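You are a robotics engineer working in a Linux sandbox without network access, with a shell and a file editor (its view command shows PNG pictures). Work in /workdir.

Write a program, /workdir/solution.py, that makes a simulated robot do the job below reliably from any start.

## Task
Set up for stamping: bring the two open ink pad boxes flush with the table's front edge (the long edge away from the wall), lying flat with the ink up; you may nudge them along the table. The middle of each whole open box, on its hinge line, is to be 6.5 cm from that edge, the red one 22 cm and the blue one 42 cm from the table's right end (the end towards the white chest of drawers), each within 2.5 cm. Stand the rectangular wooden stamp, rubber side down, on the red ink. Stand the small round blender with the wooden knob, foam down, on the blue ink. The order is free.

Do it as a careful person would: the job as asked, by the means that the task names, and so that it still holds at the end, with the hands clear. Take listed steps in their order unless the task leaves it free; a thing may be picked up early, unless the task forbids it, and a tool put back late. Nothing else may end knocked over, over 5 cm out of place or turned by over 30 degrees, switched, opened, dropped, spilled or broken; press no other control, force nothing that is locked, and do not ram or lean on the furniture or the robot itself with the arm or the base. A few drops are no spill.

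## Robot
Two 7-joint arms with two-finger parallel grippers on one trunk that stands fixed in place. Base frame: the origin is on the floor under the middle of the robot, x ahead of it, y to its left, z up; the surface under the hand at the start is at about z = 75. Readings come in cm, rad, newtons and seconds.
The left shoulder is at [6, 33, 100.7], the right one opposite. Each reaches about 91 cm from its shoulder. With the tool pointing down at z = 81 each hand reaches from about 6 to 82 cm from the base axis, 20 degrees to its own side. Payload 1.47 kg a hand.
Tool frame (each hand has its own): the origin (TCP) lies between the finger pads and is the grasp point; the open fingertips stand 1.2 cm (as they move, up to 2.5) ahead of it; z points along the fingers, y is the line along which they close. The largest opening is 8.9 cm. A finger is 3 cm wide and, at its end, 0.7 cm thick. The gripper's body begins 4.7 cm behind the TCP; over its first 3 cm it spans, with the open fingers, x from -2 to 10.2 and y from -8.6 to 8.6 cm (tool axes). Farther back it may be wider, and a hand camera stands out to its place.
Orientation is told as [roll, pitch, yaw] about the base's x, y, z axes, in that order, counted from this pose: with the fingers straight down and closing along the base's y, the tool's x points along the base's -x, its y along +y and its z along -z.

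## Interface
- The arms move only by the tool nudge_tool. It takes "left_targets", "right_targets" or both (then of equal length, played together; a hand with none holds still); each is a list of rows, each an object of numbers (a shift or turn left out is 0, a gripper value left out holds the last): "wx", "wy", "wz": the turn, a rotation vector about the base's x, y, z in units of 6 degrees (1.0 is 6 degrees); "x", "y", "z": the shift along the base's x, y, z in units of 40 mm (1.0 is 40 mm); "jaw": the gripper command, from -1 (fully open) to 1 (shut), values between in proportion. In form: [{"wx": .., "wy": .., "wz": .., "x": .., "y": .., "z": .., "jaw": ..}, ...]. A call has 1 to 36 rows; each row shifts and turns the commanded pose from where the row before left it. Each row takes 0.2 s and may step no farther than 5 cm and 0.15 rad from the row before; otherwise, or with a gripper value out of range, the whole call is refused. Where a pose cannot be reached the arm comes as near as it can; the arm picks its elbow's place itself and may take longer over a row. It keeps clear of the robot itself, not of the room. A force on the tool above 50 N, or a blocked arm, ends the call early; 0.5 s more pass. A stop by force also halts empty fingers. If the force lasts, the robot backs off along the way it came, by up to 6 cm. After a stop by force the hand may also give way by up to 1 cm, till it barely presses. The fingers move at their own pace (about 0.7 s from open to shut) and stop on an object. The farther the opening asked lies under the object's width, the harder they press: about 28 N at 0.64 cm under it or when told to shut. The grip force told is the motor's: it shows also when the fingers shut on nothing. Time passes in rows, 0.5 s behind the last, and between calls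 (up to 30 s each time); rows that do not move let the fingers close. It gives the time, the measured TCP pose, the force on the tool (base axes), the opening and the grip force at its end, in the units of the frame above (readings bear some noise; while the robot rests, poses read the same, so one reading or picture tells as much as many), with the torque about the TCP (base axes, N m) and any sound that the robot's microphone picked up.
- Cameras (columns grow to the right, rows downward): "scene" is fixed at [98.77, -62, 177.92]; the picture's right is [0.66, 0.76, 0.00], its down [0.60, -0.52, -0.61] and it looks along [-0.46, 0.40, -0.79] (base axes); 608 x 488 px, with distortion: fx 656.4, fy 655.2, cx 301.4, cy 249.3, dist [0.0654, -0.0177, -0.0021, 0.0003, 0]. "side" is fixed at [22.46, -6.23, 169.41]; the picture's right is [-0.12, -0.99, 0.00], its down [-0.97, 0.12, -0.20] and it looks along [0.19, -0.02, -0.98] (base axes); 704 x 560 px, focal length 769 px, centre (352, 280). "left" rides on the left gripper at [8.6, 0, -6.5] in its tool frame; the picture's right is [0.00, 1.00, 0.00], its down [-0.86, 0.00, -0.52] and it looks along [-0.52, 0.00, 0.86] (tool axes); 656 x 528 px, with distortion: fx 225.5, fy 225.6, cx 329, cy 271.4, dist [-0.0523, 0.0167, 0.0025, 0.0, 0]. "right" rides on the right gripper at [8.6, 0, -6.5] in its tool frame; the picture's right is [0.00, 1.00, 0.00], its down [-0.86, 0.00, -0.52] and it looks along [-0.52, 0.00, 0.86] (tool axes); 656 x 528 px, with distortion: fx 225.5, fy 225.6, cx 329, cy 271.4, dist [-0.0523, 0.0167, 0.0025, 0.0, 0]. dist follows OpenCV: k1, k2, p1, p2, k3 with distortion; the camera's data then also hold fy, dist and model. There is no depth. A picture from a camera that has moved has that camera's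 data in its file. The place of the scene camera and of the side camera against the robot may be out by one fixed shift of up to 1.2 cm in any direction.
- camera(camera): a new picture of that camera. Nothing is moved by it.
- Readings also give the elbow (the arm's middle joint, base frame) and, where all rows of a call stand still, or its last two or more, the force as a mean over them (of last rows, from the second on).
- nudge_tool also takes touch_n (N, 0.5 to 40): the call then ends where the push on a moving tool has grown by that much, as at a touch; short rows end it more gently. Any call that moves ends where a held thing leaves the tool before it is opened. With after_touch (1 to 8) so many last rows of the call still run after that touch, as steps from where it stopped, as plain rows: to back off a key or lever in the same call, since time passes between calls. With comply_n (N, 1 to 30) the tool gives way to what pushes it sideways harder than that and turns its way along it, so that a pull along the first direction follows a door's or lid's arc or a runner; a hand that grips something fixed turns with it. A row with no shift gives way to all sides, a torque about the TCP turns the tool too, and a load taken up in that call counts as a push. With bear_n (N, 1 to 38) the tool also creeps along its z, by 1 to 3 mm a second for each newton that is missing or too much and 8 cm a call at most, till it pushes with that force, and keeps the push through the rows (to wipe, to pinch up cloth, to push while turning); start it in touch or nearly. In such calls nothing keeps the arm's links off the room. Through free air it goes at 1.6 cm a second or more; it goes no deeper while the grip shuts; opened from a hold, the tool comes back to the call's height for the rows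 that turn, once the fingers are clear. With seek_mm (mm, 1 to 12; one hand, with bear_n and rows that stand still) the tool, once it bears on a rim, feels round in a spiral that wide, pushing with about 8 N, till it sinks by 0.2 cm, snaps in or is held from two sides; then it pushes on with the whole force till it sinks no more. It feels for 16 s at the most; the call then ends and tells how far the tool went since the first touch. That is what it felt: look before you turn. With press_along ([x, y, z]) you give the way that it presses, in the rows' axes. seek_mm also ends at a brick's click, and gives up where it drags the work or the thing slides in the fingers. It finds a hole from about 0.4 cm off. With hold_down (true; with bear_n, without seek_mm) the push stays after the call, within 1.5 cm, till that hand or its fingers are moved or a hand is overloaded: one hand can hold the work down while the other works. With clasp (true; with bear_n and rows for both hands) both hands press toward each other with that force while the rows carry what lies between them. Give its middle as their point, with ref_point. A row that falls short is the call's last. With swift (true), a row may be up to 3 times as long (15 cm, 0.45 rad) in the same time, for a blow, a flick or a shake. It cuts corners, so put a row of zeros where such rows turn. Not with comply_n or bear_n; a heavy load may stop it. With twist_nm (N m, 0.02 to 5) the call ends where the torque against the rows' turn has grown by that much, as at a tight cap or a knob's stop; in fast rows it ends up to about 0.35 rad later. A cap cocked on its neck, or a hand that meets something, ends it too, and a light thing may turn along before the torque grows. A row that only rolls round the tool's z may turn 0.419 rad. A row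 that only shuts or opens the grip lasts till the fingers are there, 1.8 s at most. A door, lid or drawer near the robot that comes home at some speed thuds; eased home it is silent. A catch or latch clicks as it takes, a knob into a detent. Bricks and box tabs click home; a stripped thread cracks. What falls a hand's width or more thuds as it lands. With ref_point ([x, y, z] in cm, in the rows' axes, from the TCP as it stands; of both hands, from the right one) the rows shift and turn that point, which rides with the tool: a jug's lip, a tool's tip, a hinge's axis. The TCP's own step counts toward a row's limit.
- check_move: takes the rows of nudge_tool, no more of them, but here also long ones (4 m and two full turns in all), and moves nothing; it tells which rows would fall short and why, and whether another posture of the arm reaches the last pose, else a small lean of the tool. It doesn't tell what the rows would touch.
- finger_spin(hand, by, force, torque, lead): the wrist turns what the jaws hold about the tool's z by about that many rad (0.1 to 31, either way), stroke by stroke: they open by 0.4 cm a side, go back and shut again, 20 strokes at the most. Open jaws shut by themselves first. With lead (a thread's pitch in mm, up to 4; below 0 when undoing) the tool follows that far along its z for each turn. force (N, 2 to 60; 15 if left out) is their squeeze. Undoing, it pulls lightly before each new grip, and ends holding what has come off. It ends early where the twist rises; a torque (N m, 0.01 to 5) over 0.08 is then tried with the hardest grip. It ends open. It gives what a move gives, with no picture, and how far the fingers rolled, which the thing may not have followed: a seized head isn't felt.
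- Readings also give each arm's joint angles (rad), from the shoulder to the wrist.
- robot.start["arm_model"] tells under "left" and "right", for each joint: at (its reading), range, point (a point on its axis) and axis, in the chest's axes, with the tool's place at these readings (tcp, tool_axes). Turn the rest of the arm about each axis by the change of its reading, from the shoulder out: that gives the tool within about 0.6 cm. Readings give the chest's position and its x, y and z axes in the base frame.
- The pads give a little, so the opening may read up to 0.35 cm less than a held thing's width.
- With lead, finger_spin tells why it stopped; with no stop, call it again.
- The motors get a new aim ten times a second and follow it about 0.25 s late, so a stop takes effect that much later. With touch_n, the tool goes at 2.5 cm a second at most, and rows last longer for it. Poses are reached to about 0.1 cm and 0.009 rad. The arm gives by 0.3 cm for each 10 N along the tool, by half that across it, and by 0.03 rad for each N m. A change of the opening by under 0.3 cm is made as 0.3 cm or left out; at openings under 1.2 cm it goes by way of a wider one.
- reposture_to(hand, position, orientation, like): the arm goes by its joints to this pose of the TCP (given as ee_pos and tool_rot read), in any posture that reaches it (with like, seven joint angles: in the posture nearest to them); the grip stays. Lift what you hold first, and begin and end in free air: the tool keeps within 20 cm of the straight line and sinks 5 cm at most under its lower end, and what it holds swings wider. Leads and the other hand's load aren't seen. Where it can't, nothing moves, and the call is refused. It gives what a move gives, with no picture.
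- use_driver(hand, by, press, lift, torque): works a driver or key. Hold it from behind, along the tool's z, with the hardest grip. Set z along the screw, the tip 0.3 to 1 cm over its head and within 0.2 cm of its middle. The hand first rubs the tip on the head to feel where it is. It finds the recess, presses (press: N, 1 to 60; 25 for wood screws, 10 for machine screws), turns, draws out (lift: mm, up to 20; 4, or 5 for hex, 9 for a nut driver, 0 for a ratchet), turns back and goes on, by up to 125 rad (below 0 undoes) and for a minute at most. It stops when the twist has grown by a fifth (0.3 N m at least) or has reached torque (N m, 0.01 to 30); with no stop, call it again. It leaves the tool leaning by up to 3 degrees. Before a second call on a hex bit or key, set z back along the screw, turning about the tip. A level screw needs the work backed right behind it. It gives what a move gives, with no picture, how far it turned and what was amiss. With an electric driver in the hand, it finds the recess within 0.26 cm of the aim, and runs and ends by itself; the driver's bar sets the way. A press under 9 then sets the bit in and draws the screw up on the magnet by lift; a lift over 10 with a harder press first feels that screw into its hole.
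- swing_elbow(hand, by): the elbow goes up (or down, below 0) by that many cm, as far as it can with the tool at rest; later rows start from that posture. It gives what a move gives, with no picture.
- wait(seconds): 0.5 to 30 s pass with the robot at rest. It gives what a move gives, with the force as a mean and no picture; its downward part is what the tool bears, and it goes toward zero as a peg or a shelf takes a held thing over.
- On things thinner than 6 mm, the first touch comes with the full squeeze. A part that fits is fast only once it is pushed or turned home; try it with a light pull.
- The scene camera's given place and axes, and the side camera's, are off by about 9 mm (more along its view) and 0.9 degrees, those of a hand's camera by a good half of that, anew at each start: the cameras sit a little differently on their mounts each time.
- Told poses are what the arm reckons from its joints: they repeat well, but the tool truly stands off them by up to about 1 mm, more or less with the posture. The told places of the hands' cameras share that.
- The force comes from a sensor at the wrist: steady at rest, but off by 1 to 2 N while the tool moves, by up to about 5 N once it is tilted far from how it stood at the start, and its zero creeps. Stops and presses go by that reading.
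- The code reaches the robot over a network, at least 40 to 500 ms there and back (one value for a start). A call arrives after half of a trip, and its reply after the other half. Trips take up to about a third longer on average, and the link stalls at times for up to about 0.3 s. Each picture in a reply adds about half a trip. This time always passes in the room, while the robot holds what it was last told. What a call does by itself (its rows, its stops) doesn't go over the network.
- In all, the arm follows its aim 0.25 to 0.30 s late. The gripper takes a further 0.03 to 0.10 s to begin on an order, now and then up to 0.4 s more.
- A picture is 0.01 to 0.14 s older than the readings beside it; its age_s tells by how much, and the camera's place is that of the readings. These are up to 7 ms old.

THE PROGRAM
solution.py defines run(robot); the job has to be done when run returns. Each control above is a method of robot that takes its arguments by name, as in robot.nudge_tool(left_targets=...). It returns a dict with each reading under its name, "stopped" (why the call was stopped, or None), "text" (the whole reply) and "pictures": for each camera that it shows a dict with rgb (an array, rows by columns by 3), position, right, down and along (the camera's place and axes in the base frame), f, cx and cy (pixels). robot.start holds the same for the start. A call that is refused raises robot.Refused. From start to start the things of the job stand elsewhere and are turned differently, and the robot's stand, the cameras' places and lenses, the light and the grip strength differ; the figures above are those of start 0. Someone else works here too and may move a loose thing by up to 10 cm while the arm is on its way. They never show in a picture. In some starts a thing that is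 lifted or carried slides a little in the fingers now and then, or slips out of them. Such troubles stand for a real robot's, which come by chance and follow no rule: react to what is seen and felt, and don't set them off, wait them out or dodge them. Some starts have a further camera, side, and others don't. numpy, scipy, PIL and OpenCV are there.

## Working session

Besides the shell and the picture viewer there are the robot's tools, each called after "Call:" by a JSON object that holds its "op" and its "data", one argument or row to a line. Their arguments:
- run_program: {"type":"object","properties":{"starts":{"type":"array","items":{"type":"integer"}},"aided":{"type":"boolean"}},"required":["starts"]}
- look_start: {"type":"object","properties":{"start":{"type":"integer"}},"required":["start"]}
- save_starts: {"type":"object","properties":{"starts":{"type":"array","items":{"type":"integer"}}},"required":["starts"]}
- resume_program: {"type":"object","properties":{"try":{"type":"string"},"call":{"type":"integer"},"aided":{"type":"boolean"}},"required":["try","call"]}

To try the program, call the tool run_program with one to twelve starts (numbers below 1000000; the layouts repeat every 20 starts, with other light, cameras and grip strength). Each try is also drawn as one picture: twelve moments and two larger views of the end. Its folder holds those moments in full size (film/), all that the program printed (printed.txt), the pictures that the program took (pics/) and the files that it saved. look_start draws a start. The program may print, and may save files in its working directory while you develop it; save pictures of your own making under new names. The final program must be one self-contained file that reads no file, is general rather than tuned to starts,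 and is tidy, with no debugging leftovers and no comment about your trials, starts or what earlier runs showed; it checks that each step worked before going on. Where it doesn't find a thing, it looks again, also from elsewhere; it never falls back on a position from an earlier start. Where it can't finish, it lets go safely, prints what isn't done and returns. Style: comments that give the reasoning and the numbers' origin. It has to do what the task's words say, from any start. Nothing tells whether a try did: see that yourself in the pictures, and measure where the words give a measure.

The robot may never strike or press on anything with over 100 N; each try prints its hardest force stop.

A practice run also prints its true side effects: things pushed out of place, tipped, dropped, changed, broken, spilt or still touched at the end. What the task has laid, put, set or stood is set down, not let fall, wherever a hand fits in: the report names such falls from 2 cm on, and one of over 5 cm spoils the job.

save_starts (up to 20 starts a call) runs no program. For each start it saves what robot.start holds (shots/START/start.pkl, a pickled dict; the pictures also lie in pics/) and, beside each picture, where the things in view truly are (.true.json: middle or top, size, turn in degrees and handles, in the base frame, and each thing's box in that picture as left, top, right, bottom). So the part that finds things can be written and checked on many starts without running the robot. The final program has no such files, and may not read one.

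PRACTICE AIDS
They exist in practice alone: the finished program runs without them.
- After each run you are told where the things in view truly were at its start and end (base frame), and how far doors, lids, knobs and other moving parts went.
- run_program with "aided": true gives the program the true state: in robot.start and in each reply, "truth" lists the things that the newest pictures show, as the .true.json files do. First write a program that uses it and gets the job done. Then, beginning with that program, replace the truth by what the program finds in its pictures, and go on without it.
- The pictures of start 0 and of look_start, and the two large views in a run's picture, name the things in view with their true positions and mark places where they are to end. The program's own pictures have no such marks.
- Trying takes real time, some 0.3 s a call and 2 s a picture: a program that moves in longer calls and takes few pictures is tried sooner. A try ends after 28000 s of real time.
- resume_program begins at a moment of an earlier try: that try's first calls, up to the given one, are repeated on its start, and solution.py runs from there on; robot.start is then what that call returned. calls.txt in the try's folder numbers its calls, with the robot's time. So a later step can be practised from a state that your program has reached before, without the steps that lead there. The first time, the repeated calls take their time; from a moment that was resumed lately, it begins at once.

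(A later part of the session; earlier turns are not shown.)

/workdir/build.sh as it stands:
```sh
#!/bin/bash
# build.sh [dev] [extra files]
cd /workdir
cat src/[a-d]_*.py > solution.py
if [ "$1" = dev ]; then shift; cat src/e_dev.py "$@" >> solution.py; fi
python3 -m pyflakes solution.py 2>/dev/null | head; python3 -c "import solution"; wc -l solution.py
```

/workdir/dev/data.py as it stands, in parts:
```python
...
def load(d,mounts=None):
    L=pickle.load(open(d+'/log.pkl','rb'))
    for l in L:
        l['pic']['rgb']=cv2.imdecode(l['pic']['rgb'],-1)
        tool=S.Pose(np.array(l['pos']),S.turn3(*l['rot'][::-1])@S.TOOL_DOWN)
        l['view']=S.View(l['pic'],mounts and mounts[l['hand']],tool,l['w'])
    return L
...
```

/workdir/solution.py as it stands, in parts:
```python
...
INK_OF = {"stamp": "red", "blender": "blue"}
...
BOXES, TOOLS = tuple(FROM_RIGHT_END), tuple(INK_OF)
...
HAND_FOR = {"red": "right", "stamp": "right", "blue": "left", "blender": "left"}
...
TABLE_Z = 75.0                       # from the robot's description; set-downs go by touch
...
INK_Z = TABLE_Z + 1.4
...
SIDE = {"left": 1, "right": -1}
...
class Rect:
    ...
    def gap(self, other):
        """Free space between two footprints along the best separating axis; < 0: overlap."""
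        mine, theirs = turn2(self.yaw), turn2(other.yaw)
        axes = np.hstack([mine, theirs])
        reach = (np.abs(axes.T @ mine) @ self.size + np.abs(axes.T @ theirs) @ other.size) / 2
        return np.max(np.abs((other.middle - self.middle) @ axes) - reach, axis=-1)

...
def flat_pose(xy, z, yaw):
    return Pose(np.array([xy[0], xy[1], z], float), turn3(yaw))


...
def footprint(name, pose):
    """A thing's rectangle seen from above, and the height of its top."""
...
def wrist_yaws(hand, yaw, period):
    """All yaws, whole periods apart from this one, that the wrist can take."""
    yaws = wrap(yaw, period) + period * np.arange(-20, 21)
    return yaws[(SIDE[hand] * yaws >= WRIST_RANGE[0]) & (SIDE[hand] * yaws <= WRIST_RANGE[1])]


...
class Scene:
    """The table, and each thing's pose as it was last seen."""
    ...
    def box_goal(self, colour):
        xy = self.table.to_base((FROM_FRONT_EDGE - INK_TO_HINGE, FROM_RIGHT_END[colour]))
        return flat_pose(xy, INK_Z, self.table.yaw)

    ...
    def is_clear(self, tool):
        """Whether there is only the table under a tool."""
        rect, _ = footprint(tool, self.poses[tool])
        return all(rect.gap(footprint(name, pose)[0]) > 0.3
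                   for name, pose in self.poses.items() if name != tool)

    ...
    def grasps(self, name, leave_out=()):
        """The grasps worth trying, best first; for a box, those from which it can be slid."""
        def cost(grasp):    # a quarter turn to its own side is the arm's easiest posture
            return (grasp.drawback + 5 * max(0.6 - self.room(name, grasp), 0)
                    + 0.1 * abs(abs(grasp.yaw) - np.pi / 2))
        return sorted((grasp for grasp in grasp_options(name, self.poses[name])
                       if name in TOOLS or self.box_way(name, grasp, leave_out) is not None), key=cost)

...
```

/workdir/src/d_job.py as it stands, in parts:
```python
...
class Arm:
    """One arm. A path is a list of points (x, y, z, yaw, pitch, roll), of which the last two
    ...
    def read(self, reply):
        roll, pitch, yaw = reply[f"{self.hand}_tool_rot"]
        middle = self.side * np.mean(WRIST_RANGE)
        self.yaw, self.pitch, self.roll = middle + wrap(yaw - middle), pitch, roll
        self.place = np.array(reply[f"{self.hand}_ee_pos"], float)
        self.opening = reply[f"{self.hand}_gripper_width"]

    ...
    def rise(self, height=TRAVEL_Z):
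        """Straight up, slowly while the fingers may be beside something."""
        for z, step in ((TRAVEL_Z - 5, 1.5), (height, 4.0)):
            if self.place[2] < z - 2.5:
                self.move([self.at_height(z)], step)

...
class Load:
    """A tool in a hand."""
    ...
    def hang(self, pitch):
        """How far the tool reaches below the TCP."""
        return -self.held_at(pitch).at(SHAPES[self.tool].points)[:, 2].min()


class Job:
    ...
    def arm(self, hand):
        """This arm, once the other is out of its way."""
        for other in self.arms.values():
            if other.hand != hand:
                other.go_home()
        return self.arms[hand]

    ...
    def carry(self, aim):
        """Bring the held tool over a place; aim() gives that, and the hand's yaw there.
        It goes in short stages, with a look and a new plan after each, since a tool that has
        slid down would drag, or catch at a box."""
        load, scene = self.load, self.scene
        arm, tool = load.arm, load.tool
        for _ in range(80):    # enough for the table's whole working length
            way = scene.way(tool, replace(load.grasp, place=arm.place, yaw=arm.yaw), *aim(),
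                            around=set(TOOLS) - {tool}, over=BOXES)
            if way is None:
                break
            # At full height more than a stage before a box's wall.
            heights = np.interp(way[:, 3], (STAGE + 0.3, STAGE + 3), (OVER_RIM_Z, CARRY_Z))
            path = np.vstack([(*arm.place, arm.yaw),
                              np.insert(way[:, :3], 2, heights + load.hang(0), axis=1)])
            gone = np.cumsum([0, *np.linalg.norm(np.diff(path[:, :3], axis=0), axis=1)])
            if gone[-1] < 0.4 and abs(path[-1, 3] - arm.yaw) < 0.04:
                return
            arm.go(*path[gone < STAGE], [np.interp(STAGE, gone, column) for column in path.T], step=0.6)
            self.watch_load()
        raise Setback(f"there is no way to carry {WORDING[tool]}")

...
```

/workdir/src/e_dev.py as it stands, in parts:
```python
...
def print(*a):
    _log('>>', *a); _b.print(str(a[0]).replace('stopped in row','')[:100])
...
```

Call:
{"op": "run_program", "data": {
  "starts": [25,26,28,27],
  "aided": true
}}

```text
start 25: the program ran to its end; ended at 558 s after 323 calls; force stops 0; side effects: none; picture: runs/018_start25/film.png
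truly, at the start (base frame, cm): ink pad middle [59.7, 7.9, 75.8], turned -90.0 degrees; right end of the table top [55.0, -5.0, 75.0], turned -90.0 degrees; ink pad middle [60.2, -12.5, 75.8], turned -90.0 degrees; wooden block stamp middle [55.0, -27.3, 76.2], turned 89.0 degrees; ink red top [56.6, -12.5, 76.4], turned -90.0 degrees; foam ink blender middle [54.5, 17.3, 78.0], turned -159.0 degrees; ink blue top [56.1, 7.9, 76.4], turned -90.0 degrees; white gift tag middle [76.0, -18.5, 75.0], turned -90.0 degrees; cream gift tag middle [76.0, -9.5, 75.0], turned -90.0 degrees
truly, at the end (base frame, cm): ink pad middle [49.0, 3.9, 75.8], turned -90.0 degrees; right end of the table top [55.0, -5.0, 75.0], turned -90.0 degrees; ink pad middle [49.0, -16.1, 75.8], turned -90.0 degrees; wooden block stamp middle [45.4, -16.0, 77.6], turned -90.0 degrees; ink red top [45.4, -16.1, 76.4], turned -90.0 degrees; foam ink blender middle [45.4, 3.9, 79.4], turned -114.0 degrees; ink blue top [45.4, 3.9, 76.4], turned -90.0 degrees; tea-stained ribbon middle [69.9, 50.0, 75.1], its own corners [[69.5, 87.4, 75.2], [69.5, 12.8, 75.0], [70.8, 12.8, 75.2], [70.8, 87.3, 75.3]], 100% lying open; punched card dot middle [70.0, -29.0, 75.0], turned 110.0 degrees; punched card dot middle [71.2, -31.2, 75.0], turned -10.0 degrees; punched card dot middle [72.5, -27.5, 75.0], turned -90.0 degrees
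TIP stamp tilt ink [45.0, -16.1, 78.0] 90
TIP blender drop rim [48.3, 13.9, 76.4] 96
undone []{'stamp': 3, 'blender': 2}

start 26: the program ran to its end; ended at 564 s after 362 calls; force stops 0; side effects: none; picture: runs/018_start26/film.png
truly, at the start (base frame, cm): ink pad middle [61.1, -2.3, 75.8], turned -90.0 degrees; right end of the table top [55.0, -10.0, 75.0], turned -90.0 degrees; ink pad middle [60.6, -20.2, 75.8], turned -90.0 degrees; wooden block stamp middle [60.9, -33.6, 76.2], turned -16.0 degrees; ink red top [57.0, -20.2, 76.4], turned -90.0 degrees; foam ink blender middle [56.3, 13.5, 78.0], turned 13.0 degrees; ink blue top [57.5, -2.3, 76.4], turned -90.0 degrees; white gift tag middle [76.0, -23.5, 75.0], turned -90.0 degrees; cream gift tag middle [76.0, -14.5, 75.0], turned -90.0 degrees; kraft gift tag middle [76.0, -5.5, 75.0], turned -90.0 degrees
truly, at the end (base frame, cm): ink pad middle [48.7, -1.3, 75.8], turned -90.0 degrees; right end of the table top [55.0, -10.0, 75.0], turned -90.0 degrees; ink pad middle [49.0, -20.9, 75.8], turned -90.0 degrees; wooden block stamp middle [45.4, -20.7, 77.6], turned 90.0 degrees; ink red top [45.4, -20.9, 76.4], turned -90.0 degrees; foam ink blender middle [45.2, -1.3, 79.4], turned 150.0 degrees; ink blue top [45.1, -1.3, 76.4], turned -90.0 degrees; tea-stained ribbon middle [69.9, 45.0, 75.1], its own corners [[69.4, 82.4, 75.2], [69.5, 7.8, 75.0], [70.8, 7.8, 75.2], [70.8, 82.4, 75.3]], 100% lying open; punched card dot middle [70.0, -34.0, 75.0], turned 110.0 degrees; punched card dot middle [72.5, -32.5, 75.0], turned -90.0 degrees
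TIP stamp tilt rim [47.8, -28.9, 76.6] 90
TIP blender drop back [49.7, -7.1, 76.6] 101
undone []{'stamp': 2, 'blender': 4}

start 28: the program ran to its end; ended at 622 s after 451 calls; force stops 0; side effects: none; picture: runs/018_start28/film.png
truly, at the start (base frame, cm): ink pad middle [59.7, -0.5, 75.8], turned -90.0 degrees; right end of the table top [55.0, -10.0, 75.0], turned -90.0 degrees; ink pad middle [62.3, -18.9, 75.8], turned -90.0 degrees; wooden block stamp middle [63.1, -32.3, 76.2], turned -157.0 degrees; ink red top [58.7, -18.9, 76.4], turned -90.0 degrees; foam ink blender middle [47.2, 13.5, 78.0], turned -41.0 degrees; ink blue top [56.1, -0.5, 76.4], turned -90.0 degrees; bone folder middle [79.0, 2.5, 75.3], turned -6.0 degrees; kraft gift tag middle [76.0, -5.5, 75.0], turned -90.0 degrees; white gift tag middle [76.0, -23.5, 75.0], turned -90.0 degrees
truly, at the end (base frame, cm): ink pad middle [48.9, -0.9, 75.8], turned -90.0 degrees; right end of the table top [55.0, -10.0, 75.0], turned -90.0 degrees; ink pad middle [49.0, -20.8, 75.8], turned -90.0 degrees; wooden block stamp middle [45.3, -20.5, 77.6], turned -90.0 degrees; ink red top [45.4, -20.8, 76.4], turned -90.0 degrees; foam ink blender middle [45.3, -0.8, 79.4], turned 84.0 degrees; ink blue top [45.3, -0.9, 76.4], turned -90.0 degrees; tea-stained ribbon middle [69.9, 45.0, 75.1], its own corners [[69.5, 82.4, 75.2], [69.5, 7.8, 75.0], [70.8, 7.8, 75.2], [70.8, 82.3, 75.3]], 100% lying open; punched card dot middle [70.0, -34.0, 75.0], turned 110.0 degrees; punched card dot middle [72.5, -32.5, 75.0], turned -90.0 degrees; punched card dot middle [74.8, -35.0, 75.0], turned -50.0 degrees
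fail stamp the right hand  4 (right hand): the held thing left the tool
TIP blender drop hinge [56.5, 1.4, 76.6] 101
Trying again: the stamp has moved.
Trying again: the stamp has slid in the fingers.
Trying again: there is no way to carry the stamp.
undone []{'blender': 2, 'stamp': 4}

start 27: the program ran to its end; ended at 534 s after 291 calls; force stops 0; side effects: none; picture: runs/018_start27/film.png
truly, at the start (base frame, cm): ink pad middle [53.3, 2.5, 75.8], turned -90.0 degrees; right end of the table top [50.0, -5.0, 75.0], turned -90.0 degrees; ink pad middle [53.4, -13.3, 75.8], turned -90.0 degrees; wooden block stamp middle [55.1, -25.2, 76.2], turned 24.0 degrees; ink red top [49.8, -13.3, 76.4], turned -90.0 degrees; foam ink blender middle [61.5, 19.0, 78.0], turned -2.0 degrees; ink blue top [49.7, 2.5, 76.4], turned -90.0 degrees; bone folder middle [74.0, 7.5, 75.3], turned -6.0 degrees; kraft gift tag middle [71.0, -0.5, 75.0], turned -90.0 degrees; cream gift tag middle [71.0, -9.5, 75.0], turned -90.0 degrees
truly, at the end (base frame, cm): ink pad middle [44.0, 4.1, 75.8], turned -90.0 degrees; right end of the table top [50.0, -5.0, 75.0], turned -90.0 degrees; ink pad middle [44.0, -15.9, 75.8], turned -90.0 degrees; wooden block stamp middle [40.3, -15.7, 77.6], turned -90.0 degrees; ink red top [40.4, -15.9, 76.4], turned -90.0 degrees; foam ink blender middle [40.4, 4.2, 79.4], turned 9.0 degrees; ink blue top [40.4, 4.2, 76.4], turned -90.0 degrees; tea-stained ribbon middle [64.9, 50.0, 75.1], its own corners [[64.5, 87.4, 75.2], [64.5, 12.8, 75.0], [65.8, 12.8, 75.2], [65.8, 87.3, 75.3]], 100% lying open; punched card dot middle [65.0, -29.0, 75.0], turned 110.0 degrees; punched card dot middle [66.2, -31.2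, 75.0], turned -10.0 degrees; punched card dot middle [68.8, -33.4, 75.0], turned 70.0 degrees; punched card dot middle [67.5, -27.5, 75.0], turned -90.0 degrees; punched card dot middle [69.8, -30.0, 75.0], turned -50.0 degrees; punched card dot middle [70.4, -25.8, 75.0], turned 30.0 degrees
TIP stamp tilt rim [45.2, -24.8, 76.6] 90
TIP blender drop rim [41.3, 14.1, 76.4] 96
undone []{'stamp': 2, 'blender': 2}
```

```bash
cd /workdir; grep -v '^  view' runs/018_start28/dbg.txt | cut -c1-190 | tail -60; cat runs/018_start28/printed.txt | tail
```

```text
  posture left [ 45.81   6.59 103.04] [ 0.51 -0.    0.08  1.86  0.    1.28 -2.56] [ 10.29  30.09 130.01]
   -> [ 40.13  41.95 102.02] [-0.22 -0.43 -0.03  2.3  -0.01  1.26 -1.81] [ -1.2   31.49 129.5 ]
  posture right [ 42.18 -32.7  101.76] [-1.03 -0.63  0.82  2.26  0.46  1.37  2.73] [  1.91 -18.6  126.39]
   -> [ 39.98 -41.97 102.01] [-0.19 -0.43 -0.06  2.3  -0.02  1.27 -1.81] [ -1.38 -31.88 129.5 ]
cal 14 0.038
table [ 41.85 -42.96] 0.0
STEP ('slide_box', 'red')
  grip 6.60 -> 7.23 [ 58.8  -18.92  77.68] -1.57
STEP ('slide_box', 'blue')
  grip 6.60 -> 7.23 [56.34 -0.55 77.67] 1.57
STEP None
STEP None
  grip 5.00 -> 5.79 [ 62.99 -32.24  77.84] -1.17
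  stop right [ 62.97 -32.25  83.75] 4.99 stopped in row 4 (right hand): the held thing left the tool; the commanded 
>> fail stamp the right hand stopped in row 4 (right hand): the held thing left the tool
  grip 1.55 -> 2.3 [47.23 13.44 79.74] 1.58
>> TIP blender drop hinge [56.5, 1.4, 76.6] 101
STEP ('search', 'blender')
  examine blender [57.04  1.31] True (array([56.42,  1.42, 76.66]), 103)
STEP ('put_aside', 'blender')
  grip 1.55 -> 2.37 [58.3   1.51 77.98] 3.15
  carried 44 [54.87 13.08 78.39] 3.14
  stop left [54.86 13.13 80.45] 2.37 stopped in row 17 (left hand): the force on the tool changed by as much as 
  posture left [54.85 13.16 90.02] [ 0.94  0.71 -0.23  2.46  0.74 -1.36  0.12] [ 20.7   15.21 119.5 ]
   -> [ 40.01  41.96 102.01] [-0.22 -0.43 -0.04  2.3  -0.01  1.27 -1.82] [ -1.3   31.6  129.51]
STEP ('search', 'blender')
  examine blender [54.86 13.05] True (array([54.98, 13.05, 78.05]), 0)
STEP ('stand_on_ink', 'stamp')
>> Trying again: the stamp has moved.
STEP ('search', 'stamp')
  examine stamp [ 63.11 -31.98] True (array([ 62.86, -32.09,  76.17]), 0)
STEP ('stand_on_ink', 'stamp')
  grip 2.40 -> 3.2 [ 62.73 -32.06  77.94] -3.01
  SLID 59 stamp [ 61.07 -32.    78.96] [ 0.   0.  -1.7] 0.0
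>> Trying again: the stamp has slid in the fingers.
STEP ('search', 'stamp')
  examine stamp [ 61.97 -31.54] True (array([ 61.84, -31.84,  76.17]), 0)
STEP ('stand_on_ink', 'stamp')
  grip 2.40 -> 3.2 [ 61.79 -31.79  77.88] -2.92
>> Trying again: there is no way to carry the stamp.
  stop right [ 58.85 -31.73  78.14] 3.2 stopped in row 12 (right hand): the force on the tool changed by as much as
STEP ('search', 'stamp')
  examine stamp [ 58.97 -31.62] True (array([ 58.89, -31.76,  76.17]), 0)
STEP ('stand_on_ink', 'stamp')
  grip 2.40 -> 3.2 [ 58.76 -31.72  77.93] -2.75
  carried 170 [ 45.15 -20.83  78.08] -1.57
  stop right [ 45.26 -20.74  79.55] 3.2 stopped in row 21 (right hand): the force on the tool changed by as much as
STEP ('stand_on_ink', 'blender')
  grip 1.55 -> 2.3 [55.05 13.06 79.86] 1.56
  carried 187 [45.3  -0.79 78.15] 1.57
  stop left [45.35 -0.77 81.26] 2.3 stopped in row 24 (left hand): the force on the tool changed by as much as 
STEP None
STEP None
>> undone []{'blender': 2, 'stamp': 4}
fail stamp the right hand  4 (right hand): the held thing left the tool
TIP blender drop hinge [56.5, 1.4, 76.6] 101
Trying again: the stamp has moved.
Trying again: the stamp has slid in the fingers.
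Trying again: there is no way to carry the stamp.
undone []{'blender': 2, 'stamp': 4}
```

View /workdir/runs/018_start28/film.png

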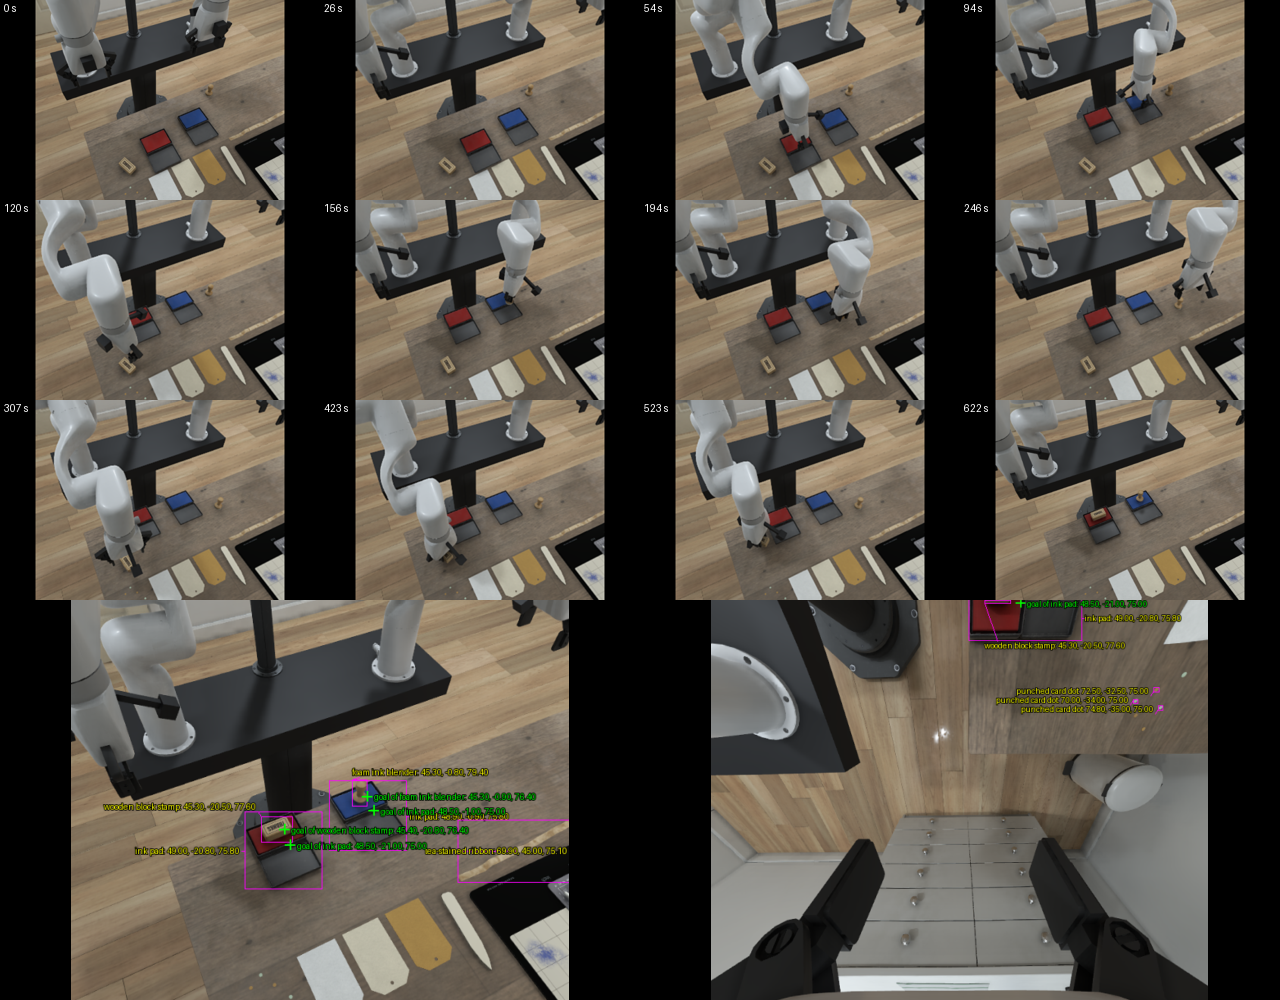

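```bash
cd /workdir; python3 - <<'E'
import pickle, numpy as np
np.set_printoptions(precision=2, suppress=True)
V=pickle.load(open('runs/018_start28/views.pkl','rb'))
for v in V:
    if 56<=v['n']<=82 or 140<=v['n']<=172: print(v['n'], v['place'], np.round(v['angles'],2), v['w'])
E
```

```text
56 [ 62.79 -31.96  80.77] [-3.  0.  0.] 8.9
57 [ 62.73 -32.05  77.93] [-3.  0.  0.] 5.79
58 [ 62.32 -32.    79.22] [-2.99 -0.   -0.  ] 3.2
59 [ 61.07 -32.    78.96] [-2.92  0.   -0.  ] 3.2
60 [ 61.08 -31.94  90.01] [-2.92  0.   -0.  ] 8.9
61 [ 57.01 -31.93  94.  ] [-3.14 -0.   -0.  ] 8.9
62 [ 61.91 -29.58  87.94] [-1.57 -0.    0.  ] 8.9
63 [ 63.99 -31.45  88.03] [-3.14  0.    0.  ] 8.9
64 [ 61.92 -33.55  88.01] [-4.71 -0.    0.  ] 8.9
65 [ 61.78 -31.82  91.03] [-2.92  0.    0.  ] 8.9
66 [ 61.72 -31.71  80.81] [-2.93  0.   -0.  ] 8.9
67 [ 61.8  -31.79  77.87] [-2.92  0.    0.  ] 5.79
68 [ 61.77 -31.8   79.42] [-2.92 -0.01 -0.  ] 3.2
69 [ 60.85 -31.76  78.93] [-2.87  0.   -0.  ] 3.2
70 [ 60.56 -31.8   80.13] [-2.84  0.    0.  ] 3.2
71 [ 60.27 -31.79  78.91] [-2.84  0.    0.  ] 3.2
72 [ 60.03 -31.79  80.21] [-2.82  0.    0.  ] 3.2
73 [ 59.89 -31.74  78.87] [-2.81 -0.    0.  ] 3.2
74 [ 59.78 -31.7   80.29] [-2.8 -0.   0. ] 3.2
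75 [ 59.7  -31.71  78.92] [-2.8 -0.   0. ] 3.2
76 [ 59.62 -31.76  80.28] [-2.79  0.   -0.  ] 3.2
77 [ 59.49 -31.73  78.9 ] [-2.78  0.    0.  ] 3.2
78 [ 59.49 -31.73  80.38] [-2.78  0.    0.  ] 3.2
79 [ 59.43 -31.7   78.93] [-2.78  0.    0.  ] 3.2
80 [ 59.41 -31.71  80.37] [-2.78  0.    0.  ] 3.2
81 [ 59.37 -31.76  78.91] [-2.78  0.   -0.01] 3.2
82 [ 59.3  -31.76  80.39] [-2.78 -0.    0.  ] 3.2
140 [ 58.9  -31.77  80.42] [-2.75  0.   -0.  ] 3.2
141 [ 58.91 -31.74  78.87] [-2.75 -0.   -0.  ] 3.2
142 [ 58.91 -31.77  80.43] [-2.75 -0.   -0.  ] 3.2
143 [ 58.88 -31.75  78.94] [-2.75  0.    0.  ] 3.2
144 [ 58.93 -31.77  80.4 ] [-2.75 -0.   -0.  ] 3.2
145 [ 58.94 -31.75  78.97] [-2.75 -0.   -0.  ] 3.2
146 [ 58.89 -31.69  80.39] [-2.74  0.01 -0.  ] 3.2
147 [ 58.81 -31.74  78.98] [-2.74  0.    0.01] 3.2
148 [ 58.83 -31.76  90.03] [-2.74 -0.    0.  ] 8.9
149 [ 54.82 -31.65  93.98] [-3.14  0.   -0.  ] 8.9
150 [ 59.02 -29.59  88.02] [-1.57 -0.    0.  ] 8.9
151 [ 60.97 -31.64  88.05] [-3.15  0.    0.  ] 8.9
152 [ 58.92 -33.52  88.  ] [-4.71  0.01  0.  ] 8.9
153 [ 58.93 -31.8   91.02] [-2.75  0.    0.  ] 8.9
154 [ 58.84 -31.53  80.85] [-2.75 -0.   -0.  ] 8.9
155 [ 58.76 -31.72  77.91] [-2.75 -0.   -0.  ] 5.79
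156 [ 58.72 -31.71  79.41] [-2.75 -0.   -0.  ] 3.2
157 [ 57.78 -31.68  79.36] [-2.68  0.    0.  ] 3.2
158 [ 56.46 -31.63  79.93] [-2.59  0.    0.  ] 3.2
159 [ 55.19 -31.66  80.58] [-2.5 -0.  -0. ] 3.2
160 [ 53.78 -31.27  80.86] [-2.4  0.   0. ] 3.2
161 [ 52.42 -30.94  81.05] [-2.24 -0.   -0.  ] 3.2
162 [ 50.93 -30.62  81.09] [-2.07  0.    0.  ] 3.2
163 [ 49.77 -29.74  81.  ] [-1.9 -0.  -0. ] 3.2
164 [ 49.06 -28.49  81.07] [-1.77 -0.   -0.  ] 3.2
165 [ 48.41 -27.13  81.03] [-1.73  0.01  0.  ] 3.2
166 [ 47.74 -25.78  81.07] [-1.7 -0.  -0. ] 3.2
167 [ 47.1  -24.48  81.04] [-1.66 -0.    0.  ] 3.2
168 [ 46.44 -23.13  80.99] [-1.63 -0.   -0.  ] 3.2
169 [ 45.83 -21.85  81.05] [-1.61  0.    0.  ] 3.2
170 [ 45.21 -20.76  81.01] [-1.57 -0.    0.  ] 3.2
171 [ 45.21 -20.75  89.98] [-1.57 -0.    0.  ] 8.9
172 [54.97 13.1  90.99] [1.57 0.   0.  ] 8.9
```

```bash
cd /workdir; python3 - <<'E'
p='src/d_job.py'; s=open(p).read()
old="""            way = scene.way(tool, replace(load.grasp, place=arm.place, yaw=arm.yaw), *aim(),
                            around=set(TOOLS) - {tool}, over=BOXES)
"""
new="""            # Planned for the fingers at their lowest, so that the gaps don't change as they rise.
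            low = np.append(arm.place[:2], TABLE_Z + load.hang(0))
            way = scene.way(tool, replace(load.grasp, place=low, yaw=arm.yaw), *aim(),
                            around=set(TOOLS) - {tool}, over=BOXES)
"""
assert old in s
open(p,'w').write(s.replace(old,new))
E
./build.sh dev
cat > dev/t16.py <<'E'
# offline: the staged carry on random layouts, with sighting noise
import sys; sys.path.insert(0,'/workdir')
import numpy as np, solution as S
from solution import *
S._log=lambda *a:None
rng=np.random.default_rng(int(sys.argv[1]) if len(sys.argv)>1 else 0)
class FakeArm:
    def __init__(s,hand,g): s.hand=hand; s.side=SIDE[hand]; s.place=g.place.copy(); s.yaw=g.yaw; s.pitch=s.roll=0; s.opening=g.width; s.log=[]
    pose=Arm.pose
    def go(s,*path,step=0):
        e=path[-1]; s.place=np.array(e[:3])+rng.normal(0,.04,3); s.yaw=e[3]+rng.normal(0,.004); s.log.append(np.array(e))
class T:
    corner=np.array([42.,-38.]); yaw=0.
    def to_base(s,p): return np.asarray(p,float)+s.corner
    def to_local(s,p): return np.asarray(p,float)-s.corner
res=[]
for i in range(60):
    job=Job.__new__(Job); sc=job.scene=Scene(); sc.table=T()
    for c in BOXES: sc.poses[c]=sc.box_goal(c)
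    true={c:sc.poses[c].place.copy() for c in BOXES}
    while True:
        sc.poses['stamp']=flat_pose(sc.table.to_base((rng.uniform(4,24),rng.uniform(4,36))),75,rng.uniform(-3,3))
        sc.poses['blender']=flat_pose(sc.table.to_base((rng.uniform(4,24),rng.uniform(28,62))),75,0)
        if all(sc.is_clear(t) for t in TOOLS): break
    for tool in TOOLS:
        g=sc.grasps(tool)[0]; arm=FakeArm(HAND_FOR[tool],g); load=job.load=Load(tool,arm,g,sc.poses[tool])
        low=[]
        def watch():
            for c in BOXES: sc.poses[c]=flat_pose(true[c][:2]+rng.normal(0,.08,2),INK_Z,rng.normal(0,.008))
            sc.poses[tool]=load.pose
            r,_=footprint(tool,load.pose); gap=min(r.gap(footprint(c,sc.poses[c])[0]) for c in BOXES)
            if gap<1.5 and len(arm.log)>2: low.append(load.pose.place[2])
        job.watch_load=watch
        def aim():
            box=sc.poses[INK_OF[tool]]
            return box.xy,min(wrist_yaws(arm.hand,box.yaw+np.pi/2,np.pi),key=lambda y:abs(y-arm.yaw))
        d=np.linalg.norm(sc.poses[tool].xy-true[INK_OF[tool]][:2])
        try: job.carry(aim); ok=True
        except Setback as e: ok=False
        res.append((ok,len(arm.log),d,min(low,default=99)))
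        if not ok or len(arm.log)>d/1.5*1.5+6: print(i,tool,ok,len(arm.log),round(d,1))
        sc.poses[tool]=flat_pose(sc.poses[INK_OF[tool]].xy,INK_Z,np.pi/2)
r=np.array(res); print(r[:,0].mean(), r[:,1].mean(), r[:,1].max(), (r[:,1]*1.5/r[:,2]).mean(), r[:,3].min())
E
cd /tmp && time python3 /workdir/dev/t16.py 1
```

```text
1656 solution.py
57
0.9916666666666667
real	1m22.159s
user	1m21.283s
sys	0m0.915s
```

```bash
cd /workdir; sed -i 's/^S._log=lambda \*a:None/S._log=lambda *a:None; from builtins import print/' dev/t16.py
sed -i 's/print(i,tool,ok,len(arm.log),round(d,1))/print(i,tool,ok,len(arm.log),round(d,1),{t:sc.poses[t].xy for t in TOOLS},np.array(arm.log[-4:]))/' dev/t16.py
cd /tmp; nproc; (for s in 1 2 3; do python3 /workdir/dev/t16.py $s > t16_$s.txt & done; wait); cat t16_?.txt
```

```text
2
57 stamp False 0 16.3 {'stamp': array([ 60.64, -10.66]), 'blender': array([60.87, -5.48])} []
0.9916666666666667 14.825 21.0 1.2559503706539965 77.88821981254242
30 stamp False 0 21.1 {'stamp': array([65.43, -9.68]), 'blender': array([63.57, -4.49])} []
33 stamp False 0 17.0 {'stamp': array([58.86, -5.82]), 'blender': array([64.32, -6.47])} []
42 stamp False 0 20.4 {'stamp': array([ 65.3, -12.2]), 'blender': array([59.4 , -7.93])} []
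48 stamp False 0 18.9 {'stamp': array([61.64, -6.57]), 'blender': array([60.35,  1.66])} []
0.9666666666666667 14.075 21.0 1.2257922488488773 77.95783287627204
4 stamp False 0 20.6 {'stamp': array([64.83, -9.7 ]), 'blender': array([61.79, -5.83])} []
0.9916666666666667 15.141666666666667 22.0 1.2599416754681125 77.981166321642
```

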